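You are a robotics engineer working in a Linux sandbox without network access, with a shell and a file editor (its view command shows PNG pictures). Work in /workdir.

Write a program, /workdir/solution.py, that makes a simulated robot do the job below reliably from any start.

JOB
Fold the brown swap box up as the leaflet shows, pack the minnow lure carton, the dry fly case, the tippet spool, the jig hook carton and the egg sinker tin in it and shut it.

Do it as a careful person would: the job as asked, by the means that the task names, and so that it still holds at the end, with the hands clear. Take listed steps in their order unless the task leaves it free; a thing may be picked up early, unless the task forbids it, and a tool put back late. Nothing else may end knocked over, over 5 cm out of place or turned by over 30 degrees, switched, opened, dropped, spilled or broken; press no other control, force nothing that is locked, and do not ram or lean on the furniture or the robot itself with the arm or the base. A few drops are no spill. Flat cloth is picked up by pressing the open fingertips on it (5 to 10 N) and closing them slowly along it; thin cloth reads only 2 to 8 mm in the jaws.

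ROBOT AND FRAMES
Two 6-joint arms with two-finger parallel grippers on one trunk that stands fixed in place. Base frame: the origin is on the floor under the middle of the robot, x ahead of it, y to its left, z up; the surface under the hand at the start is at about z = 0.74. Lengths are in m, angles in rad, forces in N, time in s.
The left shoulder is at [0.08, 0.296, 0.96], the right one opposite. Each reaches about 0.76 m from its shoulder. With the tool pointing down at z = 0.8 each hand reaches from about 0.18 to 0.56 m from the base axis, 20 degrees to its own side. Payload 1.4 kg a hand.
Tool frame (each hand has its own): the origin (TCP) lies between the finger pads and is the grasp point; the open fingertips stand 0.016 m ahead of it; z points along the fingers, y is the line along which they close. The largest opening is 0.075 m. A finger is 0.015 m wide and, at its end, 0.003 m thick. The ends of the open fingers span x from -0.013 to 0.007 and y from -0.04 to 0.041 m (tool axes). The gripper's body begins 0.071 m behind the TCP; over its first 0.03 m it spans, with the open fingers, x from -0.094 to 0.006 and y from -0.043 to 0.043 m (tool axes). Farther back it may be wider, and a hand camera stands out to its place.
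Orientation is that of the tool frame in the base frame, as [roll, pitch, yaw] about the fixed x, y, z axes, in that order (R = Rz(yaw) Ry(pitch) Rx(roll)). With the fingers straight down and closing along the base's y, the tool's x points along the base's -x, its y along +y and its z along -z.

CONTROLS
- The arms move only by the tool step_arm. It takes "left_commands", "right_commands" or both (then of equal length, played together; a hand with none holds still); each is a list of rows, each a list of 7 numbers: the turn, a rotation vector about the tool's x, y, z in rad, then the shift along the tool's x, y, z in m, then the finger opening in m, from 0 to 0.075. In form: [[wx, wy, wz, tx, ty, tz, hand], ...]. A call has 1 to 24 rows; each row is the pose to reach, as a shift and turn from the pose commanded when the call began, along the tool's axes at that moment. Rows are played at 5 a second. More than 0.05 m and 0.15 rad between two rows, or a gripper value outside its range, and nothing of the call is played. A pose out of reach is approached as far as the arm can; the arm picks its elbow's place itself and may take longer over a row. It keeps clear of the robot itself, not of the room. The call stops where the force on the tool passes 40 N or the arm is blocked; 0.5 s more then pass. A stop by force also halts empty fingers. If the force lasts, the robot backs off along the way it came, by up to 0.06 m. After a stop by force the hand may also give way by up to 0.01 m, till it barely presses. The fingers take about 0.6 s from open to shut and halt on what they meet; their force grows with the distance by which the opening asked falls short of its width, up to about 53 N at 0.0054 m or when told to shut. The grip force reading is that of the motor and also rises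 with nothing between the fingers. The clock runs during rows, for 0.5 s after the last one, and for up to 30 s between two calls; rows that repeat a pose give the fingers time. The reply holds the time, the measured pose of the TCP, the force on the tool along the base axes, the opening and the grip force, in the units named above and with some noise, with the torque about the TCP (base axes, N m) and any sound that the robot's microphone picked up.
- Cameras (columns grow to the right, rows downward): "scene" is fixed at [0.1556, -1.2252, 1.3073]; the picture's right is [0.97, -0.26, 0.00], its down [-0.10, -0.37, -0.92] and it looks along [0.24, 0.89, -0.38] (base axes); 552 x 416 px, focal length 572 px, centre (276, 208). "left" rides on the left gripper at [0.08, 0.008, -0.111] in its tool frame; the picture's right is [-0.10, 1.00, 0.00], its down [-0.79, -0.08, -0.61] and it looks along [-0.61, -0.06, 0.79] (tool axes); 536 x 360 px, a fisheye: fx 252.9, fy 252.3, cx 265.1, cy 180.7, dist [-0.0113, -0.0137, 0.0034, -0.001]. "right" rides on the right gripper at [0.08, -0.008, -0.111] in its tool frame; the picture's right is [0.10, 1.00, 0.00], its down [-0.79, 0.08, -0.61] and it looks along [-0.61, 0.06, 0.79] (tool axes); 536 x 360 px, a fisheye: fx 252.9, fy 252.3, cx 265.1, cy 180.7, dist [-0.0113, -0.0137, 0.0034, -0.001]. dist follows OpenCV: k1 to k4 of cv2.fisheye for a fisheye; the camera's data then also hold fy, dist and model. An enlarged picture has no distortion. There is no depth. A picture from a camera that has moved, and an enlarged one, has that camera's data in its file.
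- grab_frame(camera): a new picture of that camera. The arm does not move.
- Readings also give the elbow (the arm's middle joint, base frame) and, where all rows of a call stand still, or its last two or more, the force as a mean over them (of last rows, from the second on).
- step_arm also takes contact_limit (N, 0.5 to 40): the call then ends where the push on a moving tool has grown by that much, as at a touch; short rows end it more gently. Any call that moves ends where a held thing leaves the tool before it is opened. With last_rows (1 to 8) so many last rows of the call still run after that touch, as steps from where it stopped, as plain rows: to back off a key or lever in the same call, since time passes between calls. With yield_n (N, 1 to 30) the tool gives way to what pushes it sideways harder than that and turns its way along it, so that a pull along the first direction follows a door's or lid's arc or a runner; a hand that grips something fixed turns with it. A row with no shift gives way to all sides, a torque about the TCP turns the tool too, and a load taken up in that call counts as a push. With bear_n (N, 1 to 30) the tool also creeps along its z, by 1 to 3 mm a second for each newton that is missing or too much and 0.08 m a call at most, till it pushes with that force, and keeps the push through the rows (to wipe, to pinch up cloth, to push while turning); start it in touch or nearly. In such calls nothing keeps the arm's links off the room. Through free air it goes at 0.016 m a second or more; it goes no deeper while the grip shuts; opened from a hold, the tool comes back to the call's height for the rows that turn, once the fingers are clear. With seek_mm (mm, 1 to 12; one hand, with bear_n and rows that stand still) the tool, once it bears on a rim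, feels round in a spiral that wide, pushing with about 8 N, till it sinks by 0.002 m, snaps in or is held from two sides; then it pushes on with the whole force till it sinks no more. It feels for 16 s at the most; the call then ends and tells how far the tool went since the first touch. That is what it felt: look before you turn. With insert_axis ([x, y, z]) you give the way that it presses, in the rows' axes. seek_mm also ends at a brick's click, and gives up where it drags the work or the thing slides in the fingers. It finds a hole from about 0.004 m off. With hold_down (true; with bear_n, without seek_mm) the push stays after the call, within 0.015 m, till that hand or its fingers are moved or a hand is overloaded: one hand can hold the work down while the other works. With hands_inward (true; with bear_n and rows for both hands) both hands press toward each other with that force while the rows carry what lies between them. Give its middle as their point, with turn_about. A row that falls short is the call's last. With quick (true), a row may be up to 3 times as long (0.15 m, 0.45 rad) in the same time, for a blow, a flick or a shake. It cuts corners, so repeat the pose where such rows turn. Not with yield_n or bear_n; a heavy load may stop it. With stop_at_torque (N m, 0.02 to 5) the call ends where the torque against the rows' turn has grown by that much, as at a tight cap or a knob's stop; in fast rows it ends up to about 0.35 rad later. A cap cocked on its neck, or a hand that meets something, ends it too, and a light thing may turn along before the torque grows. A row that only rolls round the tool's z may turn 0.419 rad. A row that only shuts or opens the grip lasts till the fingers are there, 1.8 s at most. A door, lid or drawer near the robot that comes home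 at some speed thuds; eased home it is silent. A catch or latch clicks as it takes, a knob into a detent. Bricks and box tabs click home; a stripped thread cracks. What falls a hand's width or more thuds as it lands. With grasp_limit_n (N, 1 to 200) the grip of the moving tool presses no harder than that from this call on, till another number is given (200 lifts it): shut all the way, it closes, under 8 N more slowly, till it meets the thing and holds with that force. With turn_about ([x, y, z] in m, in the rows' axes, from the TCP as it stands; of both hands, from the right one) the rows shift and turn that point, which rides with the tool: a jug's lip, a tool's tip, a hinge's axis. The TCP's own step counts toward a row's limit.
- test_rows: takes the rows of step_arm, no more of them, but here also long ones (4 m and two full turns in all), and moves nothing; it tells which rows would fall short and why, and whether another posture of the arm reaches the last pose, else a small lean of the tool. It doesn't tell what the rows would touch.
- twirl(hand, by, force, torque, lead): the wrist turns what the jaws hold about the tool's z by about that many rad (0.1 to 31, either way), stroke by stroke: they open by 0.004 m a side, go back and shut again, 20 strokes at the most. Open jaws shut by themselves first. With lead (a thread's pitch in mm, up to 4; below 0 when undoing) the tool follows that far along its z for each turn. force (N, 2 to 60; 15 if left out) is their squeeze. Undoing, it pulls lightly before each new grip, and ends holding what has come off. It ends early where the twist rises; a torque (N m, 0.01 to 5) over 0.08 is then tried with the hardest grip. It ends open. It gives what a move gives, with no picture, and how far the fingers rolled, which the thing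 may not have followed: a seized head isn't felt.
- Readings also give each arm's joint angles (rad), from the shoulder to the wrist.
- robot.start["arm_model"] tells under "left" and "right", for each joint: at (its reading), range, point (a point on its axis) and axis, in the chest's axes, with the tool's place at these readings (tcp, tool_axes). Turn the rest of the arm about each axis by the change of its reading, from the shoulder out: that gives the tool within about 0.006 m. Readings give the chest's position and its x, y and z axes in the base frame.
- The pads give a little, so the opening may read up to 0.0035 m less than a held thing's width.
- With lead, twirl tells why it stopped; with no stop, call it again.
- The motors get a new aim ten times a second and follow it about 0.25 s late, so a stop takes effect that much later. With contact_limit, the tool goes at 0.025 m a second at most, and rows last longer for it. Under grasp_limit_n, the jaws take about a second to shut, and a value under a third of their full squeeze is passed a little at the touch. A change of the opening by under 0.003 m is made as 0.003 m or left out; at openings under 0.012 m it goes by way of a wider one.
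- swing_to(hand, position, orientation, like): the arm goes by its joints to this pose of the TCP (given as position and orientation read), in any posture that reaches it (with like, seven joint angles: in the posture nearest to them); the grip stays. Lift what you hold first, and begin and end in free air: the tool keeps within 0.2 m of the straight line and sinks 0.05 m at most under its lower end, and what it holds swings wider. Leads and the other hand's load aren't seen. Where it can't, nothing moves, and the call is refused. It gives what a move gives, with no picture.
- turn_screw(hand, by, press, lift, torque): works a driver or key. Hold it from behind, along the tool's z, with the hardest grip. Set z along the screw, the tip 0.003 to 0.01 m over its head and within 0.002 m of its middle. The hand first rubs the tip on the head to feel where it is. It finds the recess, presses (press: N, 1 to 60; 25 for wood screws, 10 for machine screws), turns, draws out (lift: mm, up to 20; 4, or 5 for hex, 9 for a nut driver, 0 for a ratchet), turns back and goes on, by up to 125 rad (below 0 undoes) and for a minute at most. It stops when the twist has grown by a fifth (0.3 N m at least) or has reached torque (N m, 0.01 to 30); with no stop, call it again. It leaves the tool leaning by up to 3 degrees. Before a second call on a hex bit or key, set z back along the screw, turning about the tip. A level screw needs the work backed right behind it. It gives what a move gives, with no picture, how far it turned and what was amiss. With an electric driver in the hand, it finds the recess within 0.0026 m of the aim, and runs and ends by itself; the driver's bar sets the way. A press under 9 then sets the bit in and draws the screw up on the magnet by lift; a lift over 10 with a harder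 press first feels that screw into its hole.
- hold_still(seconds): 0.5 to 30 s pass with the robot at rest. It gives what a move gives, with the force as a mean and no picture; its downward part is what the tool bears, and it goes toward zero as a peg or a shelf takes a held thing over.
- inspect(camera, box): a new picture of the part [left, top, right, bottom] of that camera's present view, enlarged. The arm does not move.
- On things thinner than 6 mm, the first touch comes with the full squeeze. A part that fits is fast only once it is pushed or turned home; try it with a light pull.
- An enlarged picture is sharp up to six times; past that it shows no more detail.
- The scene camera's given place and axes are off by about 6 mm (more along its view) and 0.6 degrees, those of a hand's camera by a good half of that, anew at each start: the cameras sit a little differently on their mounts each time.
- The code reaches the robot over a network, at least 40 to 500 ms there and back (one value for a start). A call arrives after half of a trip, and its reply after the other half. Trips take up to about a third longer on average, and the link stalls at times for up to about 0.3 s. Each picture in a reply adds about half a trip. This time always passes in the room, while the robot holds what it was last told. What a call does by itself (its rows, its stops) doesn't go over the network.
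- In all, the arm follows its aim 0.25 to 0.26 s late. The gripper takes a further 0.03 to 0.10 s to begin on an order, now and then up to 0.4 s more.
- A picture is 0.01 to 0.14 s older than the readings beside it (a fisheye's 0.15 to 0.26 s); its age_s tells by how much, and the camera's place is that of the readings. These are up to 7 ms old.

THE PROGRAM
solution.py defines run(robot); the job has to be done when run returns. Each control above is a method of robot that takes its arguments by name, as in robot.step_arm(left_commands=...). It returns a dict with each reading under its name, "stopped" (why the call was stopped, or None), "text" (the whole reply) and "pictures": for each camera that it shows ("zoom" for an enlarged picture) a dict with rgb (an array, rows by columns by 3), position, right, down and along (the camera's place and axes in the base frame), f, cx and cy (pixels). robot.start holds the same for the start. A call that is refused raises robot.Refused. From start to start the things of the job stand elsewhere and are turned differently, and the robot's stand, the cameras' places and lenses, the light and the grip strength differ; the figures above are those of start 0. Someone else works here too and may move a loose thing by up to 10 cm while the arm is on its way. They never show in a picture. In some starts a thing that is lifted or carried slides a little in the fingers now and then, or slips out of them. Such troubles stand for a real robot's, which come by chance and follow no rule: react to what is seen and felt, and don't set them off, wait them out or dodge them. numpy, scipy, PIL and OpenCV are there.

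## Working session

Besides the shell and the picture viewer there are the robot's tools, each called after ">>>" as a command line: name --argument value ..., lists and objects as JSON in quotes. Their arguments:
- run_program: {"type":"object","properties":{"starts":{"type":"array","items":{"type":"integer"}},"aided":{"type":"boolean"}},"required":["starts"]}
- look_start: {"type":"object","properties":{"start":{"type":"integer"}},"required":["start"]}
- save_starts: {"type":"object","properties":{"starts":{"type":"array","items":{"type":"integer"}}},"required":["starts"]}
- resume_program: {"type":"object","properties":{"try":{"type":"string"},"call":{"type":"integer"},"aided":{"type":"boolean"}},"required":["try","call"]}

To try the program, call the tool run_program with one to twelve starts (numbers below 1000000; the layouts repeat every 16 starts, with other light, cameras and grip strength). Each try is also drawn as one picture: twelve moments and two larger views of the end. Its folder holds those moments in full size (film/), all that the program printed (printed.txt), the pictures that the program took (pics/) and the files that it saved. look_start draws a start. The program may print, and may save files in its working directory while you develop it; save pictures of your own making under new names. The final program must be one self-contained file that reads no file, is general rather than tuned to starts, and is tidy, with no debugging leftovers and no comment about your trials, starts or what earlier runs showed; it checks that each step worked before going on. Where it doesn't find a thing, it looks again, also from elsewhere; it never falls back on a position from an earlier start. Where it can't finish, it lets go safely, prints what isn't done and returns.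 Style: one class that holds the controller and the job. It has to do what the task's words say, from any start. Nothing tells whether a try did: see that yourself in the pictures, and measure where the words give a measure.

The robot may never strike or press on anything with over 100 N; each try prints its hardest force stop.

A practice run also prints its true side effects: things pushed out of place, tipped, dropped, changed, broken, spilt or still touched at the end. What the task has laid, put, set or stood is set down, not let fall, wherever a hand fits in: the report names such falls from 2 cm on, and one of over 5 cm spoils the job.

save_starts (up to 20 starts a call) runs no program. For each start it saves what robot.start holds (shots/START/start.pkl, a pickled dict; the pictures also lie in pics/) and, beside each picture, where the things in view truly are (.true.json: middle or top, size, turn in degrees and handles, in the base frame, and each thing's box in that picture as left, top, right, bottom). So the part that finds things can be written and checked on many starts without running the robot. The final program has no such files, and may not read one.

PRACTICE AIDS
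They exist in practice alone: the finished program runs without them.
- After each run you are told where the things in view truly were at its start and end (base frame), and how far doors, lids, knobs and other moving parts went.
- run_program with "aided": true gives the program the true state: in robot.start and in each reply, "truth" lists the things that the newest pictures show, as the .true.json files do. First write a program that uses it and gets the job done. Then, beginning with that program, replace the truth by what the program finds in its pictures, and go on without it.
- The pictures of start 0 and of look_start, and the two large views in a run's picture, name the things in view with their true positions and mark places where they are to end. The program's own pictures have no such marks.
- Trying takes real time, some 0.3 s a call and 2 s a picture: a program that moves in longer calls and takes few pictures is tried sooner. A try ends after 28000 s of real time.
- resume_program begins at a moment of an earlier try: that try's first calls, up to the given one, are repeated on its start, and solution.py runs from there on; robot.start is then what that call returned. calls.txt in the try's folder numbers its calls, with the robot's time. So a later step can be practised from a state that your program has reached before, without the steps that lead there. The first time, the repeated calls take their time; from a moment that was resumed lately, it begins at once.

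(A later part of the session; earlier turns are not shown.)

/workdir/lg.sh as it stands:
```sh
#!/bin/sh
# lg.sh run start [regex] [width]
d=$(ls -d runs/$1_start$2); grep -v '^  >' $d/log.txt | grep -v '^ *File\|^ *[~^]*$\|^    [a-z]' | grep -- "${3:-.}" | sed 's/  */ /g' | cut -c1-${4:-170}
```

```bash
cd /workdir; cat > lq.sh <<'E'
#!/bin/sh
# lq.sh run start [from-regex]: log without dull lines
sh lg.sh $1 $2 . 200 | sed -n "/${3:-.}/,\$p" | grep -v "^ fit \|^Traceback" | grep -v "^ look [0-9]* \(0.9[3-9]\|1.00\) [0-9/ ]* d -\?[0-4] -\?[0-4] -\?[01] at [-0-9 ]*$" | sed 's/ t [0-9.]* tip/ /; s/\[ /[/g; s/ \]/]/g'
E
sh lq.sh 052 15 | cut -c1-170
```

```text
===== find
MARK find 1 0.9 real 1 cpu 1
===== fold_sides
# 64 pinch right  [103.8 -58.5 3.5] miss [-4. -3.5 -5.8] [-0.8 0.5 1.] F [5.6 0.7 21.2] gap 0.0619 grip 14.4
 look 0070 0.99 214/216 100/100 d 0 0 -0 at 395 -92 -0 sideF 11/11
# 84 pinch right  [102.1 -58.1 5.3] miss [-3.2 -3. -5.7] [-0.6 0.7 0.4] F [4.6 0.1 21.5] gap 0.059 grip 9.5
 look 0090 0.99 214/216 104/104 d 1 0 -0 at 395 -92 -1 sideF 22/23
# 126 overfold right  [74.6 -54.5 19.8] miss [-0.9 0.5 -5.8] [0.2 -0.3 0.2] F [8.5 -1.5 7.] gap 0.0 grip 34.4
 look 0132 0.96 283/295 73/74 d -2 0 -0 at 396 -92 -1 fearF -6/-6 bearF -7/-6
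# 149 pinch right  [-109.9 -53.7 7.4] miss [-1.9 1.4 -2.] [0.4 0.6 0.5] F [-3.2 -3.2 27.5] gap 0.063 grip 15.1
 look 0155 0.96 275/287 169/177 d -2 -2 -0 at 394 -94 -1 sideN 12/12
 remark fit right 0.0
# 167 pinch right  [-106.8 -54.8 8.8] miss [-1.5 0.3 -1.9] [0.1 0.5 -0.] F [-2.2 -1.1 25.9] gap 0.0594 grip 12.0
 look 0173 0.97 280/292 170/174 d -0 -1 -0 at 394 -93 -1 sideN 24/23
# 208 overfold right  [-79.3 -56.6 22.2] miss [-3.7 -1.5 -3.4] [-0.4 0.7 0.3] F [-10.3 -0.1 9.4] gap 0.0 grip 39.1
 look 0213 0.91 341/372 160/181 d 3 -1 0 at 397 -93 -1 fearN -1/-1 bearN -3/-1
MARK fold_sides 214 363.6 real 342 cpu 5
===== fold_ears
 look 0218 0.90 331/359 175/201 d -1 -1 0 at 396 -93 -1 
# 222 ear right  [-88.3 -62.1 21.2] miss [-5.1 0. -0.4] [-0.1 1.2 -0.] F [-1.9 -1.9 0.7] gap 0.0 grip 39.3
 look 0227 0.91 353/376 263/299 d -0 -0 0 at 396 -94 -1 sideN 73/75 bearN 84/83
# 235 ear right  [84.5 -61.2 21.2] miss [2.1 0.8 -0.2] [0.3 -0.4 -0.1] F [3.1 -0.2 -2.1] gap 0.0 grip 39.6
 look 0240 0.91 383/409 251/284 d 0 0 -0 at 397 -94 -1 sideF 76/77 bearF 85/82
 look 0255 0.92 286/302 197/221 d -1 -1 0 at 396 -94 -1 
# 259 ear left  [-90. 61.8 23.9] miss [-4.1 2.4 -0.7] [0.4 1. 0.2] F [-1.9 3.1 1.3] gap 0.0 grip 35.5
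 look 0264 0.93 299/311 284/318 d 1 1 -0 at 396 -93 -1 sideN 75/76 fearN 88/87
# 272 ear left  [86.4 61.1 25.8] miss [2.7 1.7 1.7] [-0.1 -0.5 0.1] F [-6.5 4.5 1.5] gap 0.0 grip 35.3
 look 0277 0.94 299/314 269/290 d -1 -1 0 at 397 -92 -1 fearF 78/83
 look 0281 0.93 294/312 283/311 d 1 -2 -0 at 398 -94 -1 fearF 79/83
 look 0286 0.91 286/306 210/239 d 1 0 0 at 398 -94 -1 sideF 85/85
MARK fold_ears 290 544.8 real 574 cpu 9
===== fold_front
 look 0297 0.87 374/401 213/270 d -2 1 0 at 396 -92 -1 
 look 0306 0.92 316/329 258/294 d -3 -1 0 at 394 -93 -1 
# 309 under left  [1. 154.5 18.6] miss [1. 5.8 -2.7] [1. 0.1 0.9] F [-3.3 3.1 1.5] gap 0.0 grip 36.0
# 312 upright left  [2.8 83.4 49.5] miss [2.8 4.2 -2.] [0.7 -0.4 0.4] F [-3.6 6.9 1.9] gap 0.0 grip 36.1
 remark arrange 0.015 [0.396 -0.089 -0.728]
 look 0322 0.92 331/352 218/243 d -1 -1 -0 at 395 -90 -1 
# 339 STOP stopped in row 2 (left hand): the held thing left the tool; the commanded pose is now the 
# 340 STOP stopped in row 3 (left hand): the held thing left the tool; the commanded pose is now the 
# 344 squeeze left  [3.6 74. 25.2] miss [3.5 -4.1 15.2] [-1.1 -0.9 0.2] F [1.9 -0.2 16.8] gap 0.0155 grip 51.1
# 347 squeeze left  [4.6 71.4 23.4] miss [4.4 -6.7 13.4] [-2.8 0.6 0.3] F [-1.3 5.5 13.1] gap 0.0166 grip 49.0
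# 350 squeeze left  [6.9 73.5 18.3] miss [6.7 -4.6 8.2] [-1.8 -0.7 -0.] F [-4.7 7.6 11.2] gap 0.0101 grip 51.2
# 353 squeeze left  [4.2 73.8 15.5] miss [4.1 -4.3 5.5] [-1.1 -0.3 0.1] F [-7.8 6.3 9.8] gap 0.009 grip 50.9
# 356 squeeze left  [6.6 73.4 15.6] miss [6.4 -4.7 5.5] [-2.1 -0. -0.6] F [-5.3 8.9 8.8] gap 0.0101 grip 50.6
# 359 squeeze left  [1.7 73.8 7.9] miss [1.6 -4.2 -2.1] [-1. 0.2 -0.1] F [-5.8 6.6 6.5] gap 0.009 grip 51.1
 look 0367 0.84 315/385 175/200 d 5 2 -0 at 399 -87 -1 front 56/53 top 61/55 inner 35/62 fearF 80/84
 look 0374 0.75 392/484 201/310 d -1 -3 -0 at 398 -90 -1 top 60/55 inner 56/62 fearF 80/84 sideN 90/85
 remark arrange 0.015 [0.398 -0.09 -1.41]
 look 0385 0.93 328/365 348/361 d -1 2 -0 at 398 -88 -2 front 54/52 top 47/55 inner 70/62 fearF 80/84
# 407 squeeze left  [4.5 71.8 43.] miss [4.3 -6.4 33.] [-2.1 -1. -0.2] F [-1.9 0.7 20.2] gap 0.0 grip 37.5
# 410 squeeze left  [4.3 69.7 43.7] miss [4. -8.5 33.7] [-2.1 -0.8 -0.1] F [-0.2 1. 19.3] gap 0.0 grip 39.4
# 413 squeeze left  [3.4 68.3 43.3] miss [3.1 -9.8 33.2] [-2.3 -1.3 -0.4] F [-2.6 3. 19.2] gap 0.0 grip 39.0
# 416 squeeze left  [3.7 68.4 43.5] miss [3.3 -9.7 33.5] [-2.4 -1.1 -0.1] F [-3.7 3.2 20.3] gap 0.0 grip 39.2
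# 419 squeeze left  [4.4 68.4 44.] miss [4.1 -9.7 34.] [-2.6 -1.3 0.1] F [-4.3 3.6 18.4] gap 0.0 grip 36.2
# 422 squeeze left  [4.3 67.4 43.6] miss [3.9 -10.7 33.6] [-2.5 -1.1 0.] F [-0.8 0.1 18.8] gap 0.0 grip 39.2
 look 0430 0.95 322/344 215/223 d 1 -3 -0 at 399 -91 -2 front 42/43 top 52/56 inner 66/63
 remark arrange 0.015 [0.399 -0.091 -1.769]
 look 0435 0.89 321/361 300/337 d -1 1 0 at 398 -90 -2 top 50/56 inner 73/63
# 457 STOP stopped in row 4 (left hand): the held thing left the tool; the commanded pose is now the 
# 457 squeeze left  [3.1 83.5 6.4] miss [0. 0. 0.] [0. 0. 0.] F [0.4 0. 1.] gap 0.0 grip 39.7
# 460 squeeze left  [1.6 78.2 2.4] miss [1.6 0.1 -7.6] [0.4 -0.6 0.1] F [-4. 3. 6.8] gap 0.0 grip 39.5
# 463 squeeze left  [1.5 78.3 2.8] miss [1.4 0.3 -7.2] [0.4 -0.6 0.3] F [-6.3 5.7 6.4] gap 0.0 grip 38.8
# 466 squeeze left  [3.6 79.7 2.1] miss [3.6 1.6 -7.9] [0.5 -0.7 0.4] F [3.7 -3. 8.4] gap 0.0 grip 39.1
# 469 squeeze left  [1.8 77.3 2.3] miss [1.7 -0.8 -7.7] [0.3 -0.5 0.2] F [1.5 1.2 5.9] gap 0.0 grip 39.1
# 472 squeeze left  [3.1 79.3 2.4] miss [3.1 1.2 -7.6] [0.5 -0.9 0.3] F [0.4 0.8 7.5] gap 0.0 grip 39.2
 look 0480 0.70 255/363 166/242 d -3 5 1 at 396 -84 -0 front 36/17 top 39/50 inner 76/57 sideF 84/69
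 look 0487 0.59 269/423 122/242 d 0 0 0 at 396 -84 -0 front 36/17 top 39/50 inner 76/57 sideF 84/69 sideN 89/83
 look 0487 0.58 109/383 63/280 span 110 d 0 0 0 at 396 -84 -0 front 36/17 top 39/50 inner 76/57 sideF 84/69 sideN 89/83
 look 0487 0.78 141/343 76/312 span 110 d 3 -2 -0 at 399 -87 -1 front 67/17 top 40/50 inner 74/57 sideF 68/69 sideN 82/83
 remark arrange 0.015 [0.399 -0.087 -0.645]
 look 0498 0.70 318/373 188/346 d -5 -0 0 at 394 -87 -0 front 69/18 top 42/50 inner 63/57
# 519 squeeze left  [0. 80.2 1.4] miss [-0. 2.1 -8.6] [0.7 -0.3 -0.2] F [-3.2 2.3 7.3] gap 0.0 grip 40.1
# 522 squeeze left  [2. 79.6 2.1] miss [2. 1.6 -8.] [0.8 -0.3 0.3] F [-4.2 4.3 5.9] gap 0.0 grip 39.7
# 525 squeeze left  [2.1 77.7 2.3] miss [2. -0.3 -7.7] [0.5 -0.6 0.1] F [0.9 -1.1 6.3] gap 0.0 grip 39.2
# 528 squeeze left  [1.9 80.2 2.4] miss [1.8 2.2 -7.6] [0.6 -0.6 0.3] F [-3.5 2.5 4.7] gap 0.0 grip 39.1
# 531 squeeze left  [0.1 76.9 2.4] miss [0. -1.1 -7.6] [0.3 -0.5 -0.1] F [-3.5 3.6 6.4] gap 0.0 grip 38.7
# 534 squeeze left  [2.4 80.5 2.3] miss [2.4 2.5 -7.7] [0.7 -0.3 0.2] F [-3.2 3.8 6.6] gap 0.0 grip 39.0
 look 0542 0.88 319/357 207/240 d -0 1 -0 at 394 -86 -0 front 49/15 top 27/47 inner 11/53
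<run_path>.Failed: the front wall does not lock
```

```bash
cd /workdir && sh lq.sh 052 7 | cut -c1-170; echo; sh lq.sh 052 8 "MARK fold_sides" | cut -c1-170
```

```text
===== find
MARK find 1 0.9 real 1 cpu 1
===== fold_sides
# 60 pinch right  [100.8 -57.4 4.6] miss [-7. -2.4 -4.9] [-1. 1.1 0.7] F [-1.4 1.3 23.4] gap 0.0479 grip 0.0
# 79 pinch right  [98.7 -56.4 3.5] miss [-9.1 -1.5 -6.] [-0.9 1.4 0.8] F [2.1 -0.1 23.] gap 0.0465 grip 0.1
# 99 pinch right  [103.2 -58.6 3.9] miss [-4.7 -3.6 -5.3] [-0.8 0.4 0.1] F [2.9 1.4 21.8] gap 0.0416 grip 0.1
# 118 pinch right  [107.2 -58. 3.8] miss [-0.9 -3.1 -4.5] [-1.1 -0.2 0.1] F [0.4 0.8 22.6] gap 0.0432 grip 0.0
# 136 pinch right  [105.5 -57.1 8.7] miss [0.8 -2.1 -4.3] [-1.3 -0.7 0.5] F [2.4 1.3 18.7] gap 0.0525 grip 6.9
 look 0142 0.97 144/151 99/99 d -9 0 -0 at 347 -243 -1 sideF 16/16
# 179 overfold right  [72.6 -57.9 21.3] miss [-3.1 -2.8 -4.4] [-1. 0.1 0.6] F [7.4 1.1 7.8] gap 0.0 grip 40.2
 look 0185 0.94 144/153 66/70 d -1 0 -1 at 347 -243 -1 fearF -6/-7 bearF -6/-7
 look 0206 0.93 237/259 157/163 d -7 0 -0 at 402 -248 -2 
 look 0210 0.92 239/261 140/149 d -0 0 -0 at 402 -248 -2 
# 219 pinch right  [-109.8 -56.6 8.5] miss [-2.1 -1.7 -1.] [-0.3 0.4 -0.5] F [-5.7 -3.1 28.] gap 0.0627 grip 15.2
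 look 0225 0.94 243/262 148/156 d -1 2 0 at 400 -246 -1 sideN 11/11
# 239 pinch right  [-105.9 -56.6 10.3] miss [-0.7 -1.6 -0.8] [-0.4 0.3 -0.2] F [-5.6 -0.8 24.8] gap 0.0601 grip 8.5
 look 0245 0.91 239/262 143/156 d 2 0 -0 at 403 -247 -2 sideN 23/22
# 281 overfold right  [-76.7 -54.6 22.3] miss [-1.1 0.5 -3.4] [0.2 0.1 -0.2] F [-11.3 1.2 9.4] gap 0.0 grip 35.0
 look 0286 0.91 216/233 163/185 d 2 1 0 at 405 -248 -2 fearN -8/-9 bearN -9/-9
MARK fold_sides 287 428.9 real 426 cpu 7
===== fold_ears
 look 0295 0.90 286/322 184/198 d -1 -1 0 at 405 -249 -2 
 look 0306 0.91 279/307 177/196 d 6 0 -0 at 401 -248 -2 
 look 0312 0.91 296/325 329/359 d -0 -1 -0 at 400 -249 -2 
 look 0319 0.91 214/233 209/232 d 2 1 0 at 402 -248 -2 
# 323 ear right  [-86.2 -59.2 21.4] miss [-4.8 3. -0.4] [1.1 0.5 -0.2] F [2.5 -2.6 -1.7] gap 0.0 grip 40.2
 look 0328 0.89 212/226 242/286 d 0 0 -0 at 402 -248 -2 sideN 74/77 bearN 94/85
 remark fit right -0.002
 look 0332 0.91 210/226 174/197 d 1 0 0 at 403 -247 -2 
 remark fit right -0.003
# 334 STOP stopped in row 7 (right hand): the arm was blocked; the commanded pose is now the measured
# 334 TEXT ['the right forearm leant on something, up to 14 N']
# 335 ear right  [132.3 -100.4 16.] miss [0.5 -0.1 1.2] [-0. -0.1 -0.] F [-3. 0.3 -0.9] gap 0.0 grip 40.3
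 look 0340 0.86 200/221 164/203 d -21 6 -5 at 382 -241 -7 bearF 1/3
 look 0346 0.94 282/301 211/225 d 3 5 -0 at 385 -236 -7 bearN 94/85
 look 0357 0.90 269/303 187/202 d -1 3 -0 at 392 -246 -7 bearN 94/85
 look 0363 0.94 279/303 335/348 d -2 -0 -1 at 390 -246 -8 bearN 94/85
 look 0370 0.84 197/222 162/204 d 3 1 0 at 392 -245 -7 
# 374 ear right  [84.3 -61.8 22.3] miss [3.2 0.7 0.5] [0.7 -1. 0.4] F [1.5 -2.7 -0.9] gap 0.0 grip 39.9
 look 0379 0.89 200/224 218/245 d 1 -0 0 at 393 -245 -7 sideF 75/76 bearF 85/83
 look 0388 0.93 301/323 296/322 d 2 -3 -0 at 395 -248 -8 bearN 94/85
 look 0395 0.94 279/300 215/228 d -1 -2 -0 at 394 -249 -8 bearN 94/85
# 399 ear left  [-92.5 68.3 11.] miss [-5.5 9.6 -13.5] [3. 1.6 0.1] F [-2.6 6.6 0.8] gap 0.0 grip 36.8
 look 0404 0.89 320/356 248/279 d 0 1 -0 at 394 -249 -8 sideN 75/78 fearN 81/89 bearN 94/85
 look 0411 0.89 311/336 199/240 d 0 0 0 at 394 -249 -7 fearN 82/89 bearN 94/85
 look 0423 0.87 260/286 195/236 d 9 2 0 at 367 -246 -7 fearN 82/89 bearN 93/85
 look 0428 0.86 266/303 267/318 d 1 1 -0 at 368 -246 -7 fearN 82/89 bearN 93/85
 remark fit left -0.011
 look 0436 0.92 235/266 177/181 d -1 -1 0 at 367 -247 -7 fearN 82/89 bearN 93/85
 remark fit left -0.01
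# 440 ear left  [82.2 68.8 5.3] miss [1.6 13.9 -19.3] [3.6 0.9 1.1] F [-3.1 5. 2.3] gap 0.0 grip 36.3
 look 0445 0.93 264/287 191/202 d 1 1 0 at 368 -246 -7 sideF 76/77 fearF 74/76 bearN 93/85
 look 0449 0.94 276/297 190/201 d -1 1 -0 at 367 -246 -7 bearN 93/85
# 452 ear left  [78.5 64.7 8.2] miss [0.9 11.6 -16.8] [2.9 0.6 0.8] F [-6.6 7. 2.4] gap 0.0 grip 36.2
 look 0457 0.94 280/301 197/206 d 0 -0 0 at 367 -246 -7 sideF 76/77 fearF 75/76 bearN 93/85
 look 0461 0.93 275/296 189/202 d -0 1 0 at 367 -245 -7 bearN 93/85
# 464 ear left  [76.6 63.1 7.5] miss [-1.6 10.1 -17.7] [3. 0.8 0.7] F [-3. 4.1 1.8] gap 0.0 grip 36.5
 look 0469 0.94 279/300 196/203 d 1 -1 0 at 368 -246 -7 sideF 75/76 fearF 75/76 bearN 93/85
 look 0473 0.94 276/298 192/202 d -0 1 0 at 367 -245 -7 bearN 94/85
# 476 ear left  [78.4 64.4 6.7] miss [0.1 11.1 -18.7] [3.1 0.8 0.9] F [-6.4 5.9 0.4] gap 0.0 grip 36.3
 look 0481 0.94 278/301 191/200 d 1 -1 0 at 369 -246 -7 sideF 75/76 fearF 76/77 bearN 94/85
<run_path>.Failed: an ear does not stay in

MARK fold_sides 258 433.0 real 421 cpu 7
===== fold_ears
 look 0262 0.90 140/168 218/228 d -0 -0 0 at 399 -241 0 fearN -11/-1
# 266 ear right  [-88.4 -58.7 22.2] miss [-6.6 3.1 0.3] [0.8 0.6 -0.1] F [2.9 -2.9 -1.9] gap 0.0 grip 42.0
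 look 0271 0.90 201/236 269/285 d -0 1 -0 at 399 -239 0 sideN 74/74 fearN -8/-1 bearN 88/86
 look 0275 0.87 273/301 159/195 d 1 -1 0 at 400 -240 0 fearN -6/-1
# 279 ear right  [84.5 -61.1 22.] miss [3.2 1.9 0.2] [0.5 -0.8 0.2] F [3.1 -1.3 -0.8] gap 0.0 grip 42.6
 look 0284 0.88 261/293 217/248 d 0 -2 -0 at 400 -241 -0 sideF 75/77 bearF 86/84 fearN -5/-1
 look 0293 0.90 170/189 294/327 d 0 2 0 at 400 -239 -0 
 look 0300 0.87 179/214 179/197 d -1 -1 0 at 400 -240 0 
# 304 ear left  [-89.8 60.1 25.4] miss [-3.9 0.6 1.] [0.2 0.7 -0.3] F [-2.1 3.3 0.5] gap 0.0 grip 42.6
 look 0309 0.83 185/223 247/298 d -0 -1 -0 at 399 -241 0 sideN 74/74 fearN 116/85
 look 0313 0.92 193/225 185/185 d 0 -1 0 at 399 -242 0 fearN 116/85
# 317 ear left  [84.6 54.8 26.7] miss [3.1 0.3 2.1] [0. -0.4 0.3] F [-5.3 4.9 1.2] gap 0.0 grip 42.1
 look 0322 0.90 192/224 186/198 d 2 1 0 at 401 -240 0 fearF 85/87
 look 0326 0.91 188/223 175/178 d -1 -1 -0 at 400 -241 0 fearN 116/85
 look 0331 0.90 187/222 179/184 d 1 0 0 at 401 -241 0 sideF 84/85 fearN 116/85
MARK fold_ears 336 625.2 real 667 cpu 10
===== fold_front
 look 0343 0.87 262/287 237/286 d -2 2 0 at 399 -239 1 fearN 116/85
 look 0356 0.83 187/220 234/286 d 2 -4 -1 at 401 -243 -0 fearN 116/85
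# 359 under left  [1.8 154.4 17.2] miss [1.9 5.6 -4.] [0.8 0.2 0.8] F [-6.2 5.6 2.2] gap 0.0 grip 42.4
# 362 upright left  [1.4 83.3 51.1] miss [1.6 4.1 -0.2] [0.5 0.1 0.4] F [-7.5 11.3 2.7] gap 0.0 grip 42.0
 look 0367 0.83 191/227 162/197 d 0 2 -0 at 401 -241 -0 front 66/45 fearN 116/86
 remark arrange 0.014 [0.392 -0.166 0.]
 look 0373 0.86 255/291 141/171 d -2 -1 0 at 390 -167 0 front 67/44 fearN 116/86
# 388 STOP stopped in row 1 (left hand): the held thing left the tool; the commanded pose is now the 
# 390 STOP stopped in row 2 (left hand): the held thing left the tool; the commanded pose is now the 
# 391 STOP stopped in row 2 (left hand): the held thing left the tool; the commanded pose is now the 
# 394 squeeze left  [0.7 72.9 21.7] miss [0.8 -5.1 11.9] [-1.4 -0. 0.2] F [-4.3 5.8 14.2] gap 0.0156 grip 54.6
# 397 squeeze left  [1.9 71.6 22.2] miss [2. -6.5 12.4] [-2.9 0.8 1.2] F [-1.9 7.7 11.3] gap 0.0164 grip 49.5
# 400 squeeze left  [4.4 74.5 16.7] miss [4.5 -3.6 6.8] [-1.9 -0. 0.8] F [-4.3 10. 8.9] gap 0.0101 grip 54.2
# 403 squeeze left  [2.8 74.5 13.3] miss [2.9 -3.6 3.4] [-1.4 -0.1 0.6] F [-4.5 8.2 9.3] gap 0.009 grip 55.0
# 406 squeeze left  [4.7 73.5 16.6] miss [4.8 -4.5 6.8] [-1.9 0.2 0.2] F [0.3 3.6 8.4] gap 0.0101 grip 54.6
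# 409 squeeze left  [-2.3 74.7 6.4] miss [-2.2 -3.3 -3.5] [-1. 1.2 0.2] F [-1.7 4.1 6.2] gap 0.009 grip 55.0
 look 0417 0.68 223/272 156/286 d 1 -6 -0 at 392 -172 -0 front 85/90 top 66/77 inner 96/102 sideF 84/88 fearF 85/90 fearN 116/90
 look 0424 0.78 312/379 173/242 d 1 2 0 at 392 -171 -0 top 74/77 inner 102/102 sideF 84/88 fearF 85/90 fearN 116/90
 remark arrange 0.015 [0.392 -0.171 -0.079]
 look 0433 0.86 217/264 268/303 d -3 -1 -0 at 389 -172 -0 top 71/78 inner 107/101 fearF 85/90 fearN 116/90
# 454 squeeze left  [-8.1 78.5 4.] miss [-8. 0.5 -5.9] [0.6 1. -0.5] F [1. -5.2 8.9] gap 0.0086 grip 55.0
# 457 TEXT ['heard: click, click']
# 457 squeeze left  [-5. 77.8 4.4] miss [-4.9 -0.2 -5.5] [-1. 1.4 0.5] F [-4.5 10.1 5.3] gap 0.009 grip 54.6
 look 0470 0.80 322/452 384/434 d 3 -1 -1 at 392 -173 -1 
MARK fold_front 476 832.8 real 1007 cpu 14
===== fold_back
 look 0480 0.80 316/452 315/339 d 0 -2 -1 at 392 -175 -2 
 remark arrange 0.011 [0.41 -0.186 0.]
# 492 arc right  [3.2 -269.9 84.5] miss [3.1 -5.4 2.1] [-0.7 -1.3 -0.6] F [1.3 -3.8 -1.4] gap 0.0 grip 41.7
# 496 up right  [-0.8 -65.8 193.2] miss [-0.8 3.2 2.1] [0.6 -0.1 0.6] F [2.5 -3.1 -0.5] gap 0.0 grip 41.9
 look 0501 0.54 97/155 29/80 d 0 0 0 at 409 -188 -0 lid 18/3 flap -3/2
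 look 0501 0.51 47/158 39/82 span 110 d 0 0 0 at 409 -188 -0 lid 18/3 flap -3/2
 look 0501 0.43 73/173 55/126 span 110 d 0 0 0 at 409 -188 -0 lid 18/3 flap -3/2
 look 0504 0.55 103/195 79/135 d 0 0 0 at 409 -188 -0 lid 18/3 flap -3/2
 look 0504 0.49 66/150 71/131 span 110 d 0 0 0 at 409 -188 -0 lid 18/3 flap -3/2
 look 0504 0.49 66/150 74/133 span 110 d 0 0 0 at 409 -188 -0 lid 18/3 flap -3/2
 look 0507 0.53 112/205 66/131 d 0 0 0 at 409 -188 -0 lid 18/3 flap -3/2
 look 0507 0.62 127/202 78/129 span 110 d 17 6 1 at 426 -182 1 front 67/90 top 90/80 inner 94/100 back 50/? lid 72/3 flap 42/2 bearF 82/? sideN 24/91 fearN 84/90
 remark arrange 0.011 [0.41 -0.216 -10.]
 look 0517 0.33 58/178 155/472 d 0 0 0 at 410 -216 -10 front 67/89 top 90/80 inner 94/99 lid 72/2 flap 42/1 fearN 84/90
 look 0517 0.33 58/184 137/404 span 110 d 0 0 0 at 410 -216 -10 front 67/89 top 90/80 inner 94/99 lid 72/2 flap 42/1 fearN 84/90
 look 0517 0.44 108/175 66/220 span 110 d 0 0 0 at 410 -216 -10 front 67/89 top 90/80 inner 94/99 lid 72/2 flap 42/1 fearN 84/90
 look 0521 0.31 127/342 83/335 d 0 0 0 at 410 -216 -10 front 67/89 top 90/80 inner 94/99 lid 72/1 flap 42/1 sideN 24/91 fearN 84/90
 look 0521 0.30 83/180 62/311 span 110 d 0 0 0 at 410 -216 -10 front 67/89 top 90/80 inner 94/99 lid 72/1 flap 42/1 sideN 24/91 fearN 84/90
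 look 0521 0.34 73/163 121/416 span 110 d 0 0 0 at 410 -216 -10 front 67/89 top 90/80 inner 94/99 lid 72/1 flap 42/1 sideN 24/91 fearN 84/90
 look 0525 0.46 81/223 288/572 d 0 0 0 at 410 -216 -10 front 67/89 top 90/80 inner 94/99 back 50/28 lid 72/1 flap 42/1 sideN 24/91 fearN 84/90
 look 0525 0.50 111/229 278/552 span 110 d 0 0 0 at 410 -216 -10 front 67/89 top 90/80 inner 94/99 back 50/28 lid 72/1 flap 42/1 sideN 24/91 fearN 84/90
 look 0525 0.50 113/228 279/552 span 110 d 0 0 0 at 410 -216 -10 front 67/89 top 90/80 inner 94/99 back 50/28 lid 72/1 flap 42/1 sideN 24/91 fearN 84/90
 (look or self.look)(hand)
<run_path>.Failed: the box is not to be made out
```

```bash
cd /workdir && ls && wc src/*.py && cat src/a_geo.py
```

```text
dev
dry.py
dryall.sh
e1.py
e2.py
e3.py
ed.py
exp
geo.py
last.sh
lg.sh
log.txt
lq.sh
mk.py
mk.sh
model.py
mont.py
ms.sh
pics
rc.py
rob.py
runs
shots
solution.py
src
src_old1
start0
t1.py
t10.py
t11.py
t12.py
t13.py
t14.py
t15.py
t16.py
t17.py
t2.py
t3.py
t4.py
t5.py
t6.py
t7.py
t8.py
t9.py
v
viz.py
  326  2108 14221 src/a_geo.py
  752  5035 41926 src/b_core.py
  420  2733 23426 src/c_fold.py
  216  1420 12439 src/d_lid.py
 1714 11296 92012 total
"""Fold a flat mailer blank into a box, pack five goods into it and shut it."""
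import itertools
import math
from types import SimpleNamespace

import cv2
import numpy as np
from scipy import ndimage
from scipy.sparse.csgraph import dijkstra
from scipy.spatial import cKDTree
from scipy.spatial.transform import Rotation

HANDS = ("left", "right")
OTHER = {"left": "right", "right": "left"}
JOINTS = [0, 1, 3, 4, 5, 6]
TABLE = 0.74
CARD = 0.003
TIP = 0.016
OPEN = 0.075
ELBOW = 0.46
DOWN = np.diag([-1.0, 1.0, -1.0])
UP = np.array([0.0, 0.0, 1.0])
STIFFNESS = np.array([80.0, 80.0, 80.0, 10.0, 10.0, 10.0])


def vec(*v):
    return np.array(v, float)


PARK = {"left": vec(0.3, 0.4, 0.98), "right": vec(0.3, -0.45, 0.98)}
PLATFORM = np.array([[-0.3, -0.425, 0.79], [0.165, 0.425, 0.862]])
EASEL = vec(0.84, 0, -0.54)
FINGER_BALLS = 14


def unit(v):
    return v / (np.linalg.norm(v, axis=-1, keepdims=True) + 1e-12)


def rot(v):
    return cv2.Rodrigues(np.asarray(v, float))[0]


def unrot(R):
    return Rotation.from_matrix(R).as_rotvec()


def rx(deg):
    return rot((math.radians(deg), 0, 0))


def ry(deg):
    return rot((0, math.radians(deg), 0))


def rz(deg):
    return rot((0, 0, math.radians(deg)))


def sin(deg):
    return math.sin(math.radians(deg))


def cos(deg):
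    return math.cos(math.radians(deg))


def pose(p=None, R=None, gap=None, force=(0, 0, 0), finger=0, at=(0, 0, 0)):
    """A place for the middle between the fingertips, or for one of them, and the force to push with there."""
    return SimpleNamespace(p=p, R=R, gap=gap, force=np.asarray(force, float), finger=finger, at=np.asarray(at, float))


def axes(z, y):
    """Tool axes with the fingers along z, closing as nearly along y as they can."""
    z = unit(np.asarray(z, float))
    y = unit(y - z * (z @ y))
    return np.c_[np.cross(y, z), y, z]


def lean(heading, tilt, roll=0):
    """Tool axes: fingers down, rolled about the vertical, then tipped so that they point toward a heading."""
    return rz(heading) @ ry(-tilt) @ rz(roll - heading) @ DOWN


def squared(M):
    """The rotation nearest to a matrix of rounded axes."""
    u, _, vt = np.linalg.svd(np.asarray(M, float))
    return u @ vt


def project(pic, Q):
    """Pixels of points that are given in the camera's own axes."""
    f, fy = pic["f"], pic.get("fy", pic["f"])
    if pic.get("model") == "fisheye":
        r = np.hypot(Q[..., 0], Q[..., 1]) + 1e-12
        th = np.arctan2(r, Q[..., 2])
        k, t2 = pic["dist"], np.minimum(th, 1.5) ** 2
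        s = th * (1 + t2 * (k[0] + t2 * (k[1] + t2 * (k[2] + t2 * k[3])))) / r
    else:
        s = 1 / np.maximum(Q[..., 2], 1e-4)
    return np.stack([pic["cx"] + f * Q[..., 0] * s, pic["cy"] + fy * Q[..., 1] * s], -1)


def sample(image, uv):
    """Bilinear values of a float image at an n x m x 2 array of pixels."""
    uv = uv.astype(np.float32)
    return cv2.remap(image, uv[..., 0], uv[..., 1], cv2.INTER_LINEAR, borderMode=cv2.BORDER_REPLICATE)


def blank_panels():
    """The blank lying flat, in the box frame: +y is the front wall, -y the lid, N and F the near and far side."""
    panels = {}

    def add(name, parent, pivot, axis, outline):
        panels[name] = SimpleNamespace(parent=parent, pivot=vec(*pivot, 1.5) / 1000, axis=vec(*axis),
                                       outline=np.array(outline, float) / 1000)

    def both(*half):
        return list(half) + [(-x, y) for x, y in half[::-1]]

    add("base", None, (0, 0), (1, 0, 0), both((101.5, -81.5), (101.5, -79), (101.5, 78), (101.5, 81.5)))
    add("front", "base", (0, 81.5), (1, 0, 0), both((101.5, 81.5), (102.5, 88), (102.5, 124.3), (98.7, 124.3)))
    add("top", "front", (0, 124.3), (1, 0, 0), both((98.7, 124.3), (98.7, 131.2)))
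    add("inner", "top", (0, 131.2), (1, 0, 0),
        both((98.7, 131.2), (95.8, 173), (73, 173), (71, 176), (41, 176), (39, 173)))
    add("back", "base", (0, -81.5), (-1, 0, 0), both((97.3, -125), (101.5, -125), (101.5, -81.5)))
    add("lid", "back", (0, -125), (-1, 0, 0),
        both((91.8, -278.5), (97.3, -278.5), (97.3, -270), (97.3, -130), (97.3, -125)))
    add("flap", "lid", (0, -278.5), (-1, 0, 0), both((80.7, -311.6), (91.8, -278.5)))
    for s, k in ((1, "F"), (-1, "N")):
        def own(*points):
            return [(s * x, y) for x, y in points][::s]

        add("side" + k, "base", (s * 101.5, 0), (0, -s, 0),
            own((101.5, -79), (104.8, -79), (142.6, -79), (144.5, -79), (144.5, 78), (142.6, 78), (104.8, 78),
                (101.5, 78)))
        add("fear" + k, "side" + k, (s * 124, 78), (1, 0, 0),
            own((104.8, 78), (142.6, 78), (142.6, 114.7), (132.5, 134.7), (104.8, 134.7)))
        add("bear" + k, "side" + k, (s * 124, -79), (-1, 0, 0),
            own((104.8, -128.3), (132.5, -128.3), (142.6, -108.3), (142.6, -79), (104.8, -79)))
        add("wing" + k, "lid", (s * 97.3, -200), (0, -s, 0),
            own((97.3, -270), (132, -257), (132, -168.5), (125, -154.5), (117.3, -143.5), (108.7, -134.2),
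                (97.3, -130)))
    return panels


PANELS = blank_panels()
NAMES = list(PANELS)


def panel_frames(angles):
    """Turn and shift of each panel from flat to folded, for crease angles (rad) in the order of NAMES."""
    frames = {"base": (np.eye(3), np.zeros(3))}
    for name, angle in zip(NAMES[1:], angles[1:]):
        panel = PANELS[name]
        R, t = frames[panel.parent]
        r = rot(panel.axis * angle)
        frames[name] = (R @ r, t + R @ (panel.pivot - r @ panel.pivot))
    return frames


def rim_samples():
    """Points along every panel's outline, with the outward direction, the panel, and the crease there (0: cut edge)."""
    edges = {tuple(np.r_[a, b].round(4)): i for i, panel in enumerate(PANELS.values())
             for a, b in zip(panel.outline, np.roll(panel.outline, -1, 0))}
    rows = []
    for (x0, y0, x1, y1), i in edges.items():
        length, twin = math.hypot(x1 - x0, y1 - y0), edges.get((x1, y1, x0, y0))
        if length > 0.008:
            for t in np.linspace(0.003, length - 0.003, max(2, int(length / 0.005))) / length:
                rows.append(([x0 + (x1 - x0) * t, y0 + (y1 - y0) * t, CARD / 2], [(y1 - y0) / length, (x0 - x1) / length, 0],
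                             i, 0 if twin is None else max(i, twin)))
    return SimpleNamespace(**dict(zip(("point", "outward", "panel", "crease"), map(np.array, zip(*rows)))))


def panel_map():
    """The number of the panel at each half millimetre of the flat blank."""
    labels = np.full((800, 1400), -1, np.int16)
    for i, panel in enumerate(PANELS.values()):
        cv2.fillPoly(labels, [np.round(panel.outline[:, ::-1] * 2000 + (700, 400)).astype(np.int32)], i)
    return labels


def ancestry():
    """Which creases move which panel."""
    table = np.zeros((len(NAMES), len(NAMES)))
    for i, name in enumerate(NAMES[1:], 1):
        table[i] = table[NAMES.index(PANELS[name].parent)]
        table[i, i] = 1
    return table


def face_samples():
    """Points all over the flat blank, and their panels."""
    rows, columns = np.mgrid[:800:24, :1400:24].reshape(2, -1)
    panel = np.r_[PANEL_MAP[rows, columns], RIM.panel[::2]]
    point = np.r_[np.c_[rows / 2000 - 0.2, columns / 2000 - 0.35, np.full(len(rows), CARD / 2)], RIM.point[::2]]
    return SimpleNamespace(point=point[panel >= 0], panel=panel[panel >= 0])


RIM, PANEL_MAP, ANCESTRY = rim_samples(), panel_map(), ancestry()
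FACES = face_samples()


def cast(turns, shifts, eye, targets):
    """How far along the rays to some targets (1 at the target) each panel is met first; infinite where it isn't."""
    start = np.einsum("pji,pj->pi", turns, eye - shifts)[:, None]
    way = (targets - eye) @ turns
    first = np.full(way.shape[:2], np.inf)
    for level in (0.0002, CARD / 2, CARD - 0.0002):
        t = (level - start[..., 2]) / np.where(np.abs(way[..., 2]) < 1e-9, 1e-9, way[..., 2])
        cell = np.clip((start[..., :2] + t[..., None] * way[..., :2]) * 2000 + (400.5, 700.5), 0, (799, 1399)).astype(int)
        met = (PANEL_MAP[cell[..., 0], cell[..., 1]] == np.arange(len(turns))[:, None]) & (t > 0)
        first = np.where(met, np.minimum(first, t), first)
    return first


def finger_parts(gap):
    """Convex pieces of the gripper in the tool frame, as corner points."""
    cuts = [(0.016, -0.006, 0.0025), (-0.012, -0.03, 0.0074), (-0.033, -0.05, 0.016), (-0.052, -0.08, 0.024),
            (-0.068, -0.094, 0.024)]
    parts = [np.array([[x, s * (gap / 2 + y), z] for z, x0, t in pair for x in (x0, 0.006) for y in (0, t)])
             for s in (1, -1) for pair in zip(cuts, cuts[1:])]
    return parts + [np.array([[x, y, z] for x in (-0.094, 0.008) for y in (-0.043, 0.043) for z in (-0.064, -0.1)])]


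def fingertip(depth):
    """Corners of the end of the shut fingers, from the middle of their tips back to a depth, in tool axes."""
    thick = 0.003 + 0.17 * depth
    return np.array([[x, s * y, z] for x, y, z in ((.006, .003, 0), (-.006, .003, 0), (.006, thick, -depth),
                                                   (-.006 - .8 * depth, thick, -depth)) for s in (1, -1)])


def finger_outline(gap):
    """Points, tangents and outward directions of the open fingers' silhouette as the hand camera sees it."""
    rows = []
    for s in (1, -1):
        for z in (13, 10, 6, 2, -2, -6, -10, -16, -22, -28, -34, -40):
            slope = 0.178 if z > -12 else 0.418
            rows.append(([6, s * (gap * 500 + 7.4 - slope * (z + 12)), z], [0, -s * slope, 1], [0, s, 0]))
        for z, inset in ((14, .49), (10, .45), (6, .38), (2, .34), (-3, .51), (-8, .74), (-14, 1.08), (-20, 1.56)):
            x = np.interp(z, [-33, -13, 16], [-50, -30, -6])
            rows.append(([x, s * (gap * 500 + inset), z], [0.85, 0, 1], [0, -s, 0]))
        rows += [([5, s * (gap * 500 + 1), 15.75], [0, 1, 0], [0, 0, 1])] * 3
    return [np.array(part, float) / 1000 for part in zip(*rows)]


def arm_balls(arm, q, gap):
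    """Centres and radii of balls that cover the gripper, the wrist and the forearm."""
    p, R, points, _ = forward(arm, q)
    half = gap / 2
    hand = [(x, s * (half + y), z, r) for s in (1, -1) for x, y, z, r in (
        (0, .002, .012, .006), (-.008, .003, -.004, .013), (-.002, .007, -.03, .011), (-.028, .007, -.03, .016),
        (-.008, .011, -.052, .016), (-.04, .011, -.052, .016), (-.07, .011, -.058, .016))]
    hand += [(x, y, -.083, .023) for x in (-.075, -.044, -.01) for y in (-.028, 0, .028)]
    hand += [(-.044, 0, z, .036) for z in (-.125, -.16, -.195)] + [(.01, 0, -.125, .02), (.05, 0, -.13, .02), (.09, 0, -.125, .03)]
    hand = np.array(hand)
    links = [points[i] + (points[i + 1] - points[i]) * t for i, n in ((2, 6), (3, 2), (4, 1)) for t in np.arange(1, n + 1) / n]
    return np.r_[p + hand[:, :3] @ R.T, links], np.r_[hand[:, 3], [0.042] * len(links)]


def shoulder_balls(arm):
    """Centres and radii of balls that cover an arm's foot and upper arm."""
    points = forward(arm, arm.q)[2]
    return np.r_[np.linspace(points[0] * (1, 1, 0) + PLATFORM[1, 2] * UP, points[1], 3), np.linspace(*points[1:3], 6)], np.full(9, 0.058)


def camera_mount(hand):
    s = 1 if hand == "left" else -1
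    z, x = vec(-0.6088, -0.0598 * s, 0.791), vec(-0.0976 * s, 0.9952, 0)
    return vec(0.081, 0.0083 * s, -0.1107), squared(np.c_[x, np.cross(z, x), z])


def forward(arm, q):
    """TCP, tool axes, and a point and the axis of each joint."""
    R, t, points, axes = np.eye(3), np.zeros(3), np.empty((6, 3)), np.empty((6, 3))
    for i in range(6):
        points[i], axes[i] = R @ arm.points[i] + t, R @ arm.axes[i]
        R = R @ rot(arm.axes[i] * (q[i] - arm.at[i]))
        t = points[i] - R @ arm.points[i]
    return R @ arm.tcp + t, R @ arm.tool, points, axes


def rest_pose(arm):
    """Note where an arm's parts lie with all joints at zero."""
    tcp, arm.rest_tool, arm.rest_points, arm.rest_axes = forward(arm, np.zeros(6))
    arm.wrist = (vec(arm.rest_points[5, 0], arm.rest_points[4, 1], arm.rest_points[5, 2]) - tcp) @ arm.rest_tool


def inverse(arm, p, R):
    """Joint angles for a pose, and the room left to the joints' limits in rad (below 0: out of reach)."""
    side = np.sign(arm.rest_axes[0, 2])
    wrist = p + R @ arm.wrist - arm.rest_points[0]
    heading = math.atan2(wrist[1], wrist[0])
    M = rot((0, 0, -heading)) @ R @ arm.rest_tool.T
    yaw = math.acos(np.clip(M[1, 1], -1, 1))
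    pitch, roll = math.atan2(side * M[0, 1], side * M[2, 1]) % (2 * math.pi), math.atan2(side * M[1, 0], -side * M[1, 2])
    shoulder, upper, fore, palm = np.diff(arm.rest_points[[0, 1, 2, 3, 5]], axis=0)[:, [0, 2]]
    out = math.hypot(wrist[0], wrist[1]) - shoulder[0] - palm[1] * math.sin(pitch)
    rise = wrist[2] - shoulder[1] - palm[1] * math.cos(pitch)
    a, b = upper[1], math.hypot(*fore)
    fold = (out * out + rise * rise - a * a - b * b) / (2 * a * b)
    bend = math.acos(np.clip(fold, -1, 1))
    lift = math.atan2(out, rise) - math.atan2(b * math.sin(bend), a + b * math.cos(bend))
    elbow = bend - math.atan2(*fore)
    q = vec(side * heading, lift, elbow, pitch - lift - elbow, yaw, roll)
    return q, min((q - arm.low).min(), (arm.high - q).min(), 2 * (0.985 - fold))


def error_terms(arm, q, slack):
    """How the true joint angles depend on the unknown offsets, sag and backlash of an arm."""
    p, R, points, axes = forward(arm, q)
    masses = vec(1.1, 0.7, 0.45, 0.4, 0.65)
    centres = np.array([(points[1] + points[2]) / 2, (points[2] + points[3]) / 2, points[4], points[5],
                        p + R @ vec(-0.04, 0, -0.1)])
    load = vec(0, *(9.81 * np.cross(UP, axes[j]) @ (masses[j - 1:] @ (centres[j - 1:] - points[j]))
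                    for j in range(1, 5)), 0)
    return np.c_[np.eye(6), np.diag(load)[:, 1:5], np.diag(np.tanh(load / 0.1))[:, 3:5], np.diag(slack)]


# Layout of the estimated state: the box's shift and turn, its creases, the scene camera, and for each arm
# its joint errors, the shift of its foot and the turn and shift of its camera.
BOX, FOLDS, SCENE = slice(0, 6), slice(6, 21), slice(21, 27)
ARM = {hand: SimpleNamespace(joints=slice(i, i + 18), foot=slice(i + 18, i + 21), mount=slice(i + 21, i + 27))
       for hand, i in zip(HANDS, (27, 54))}
STATES = 81
```

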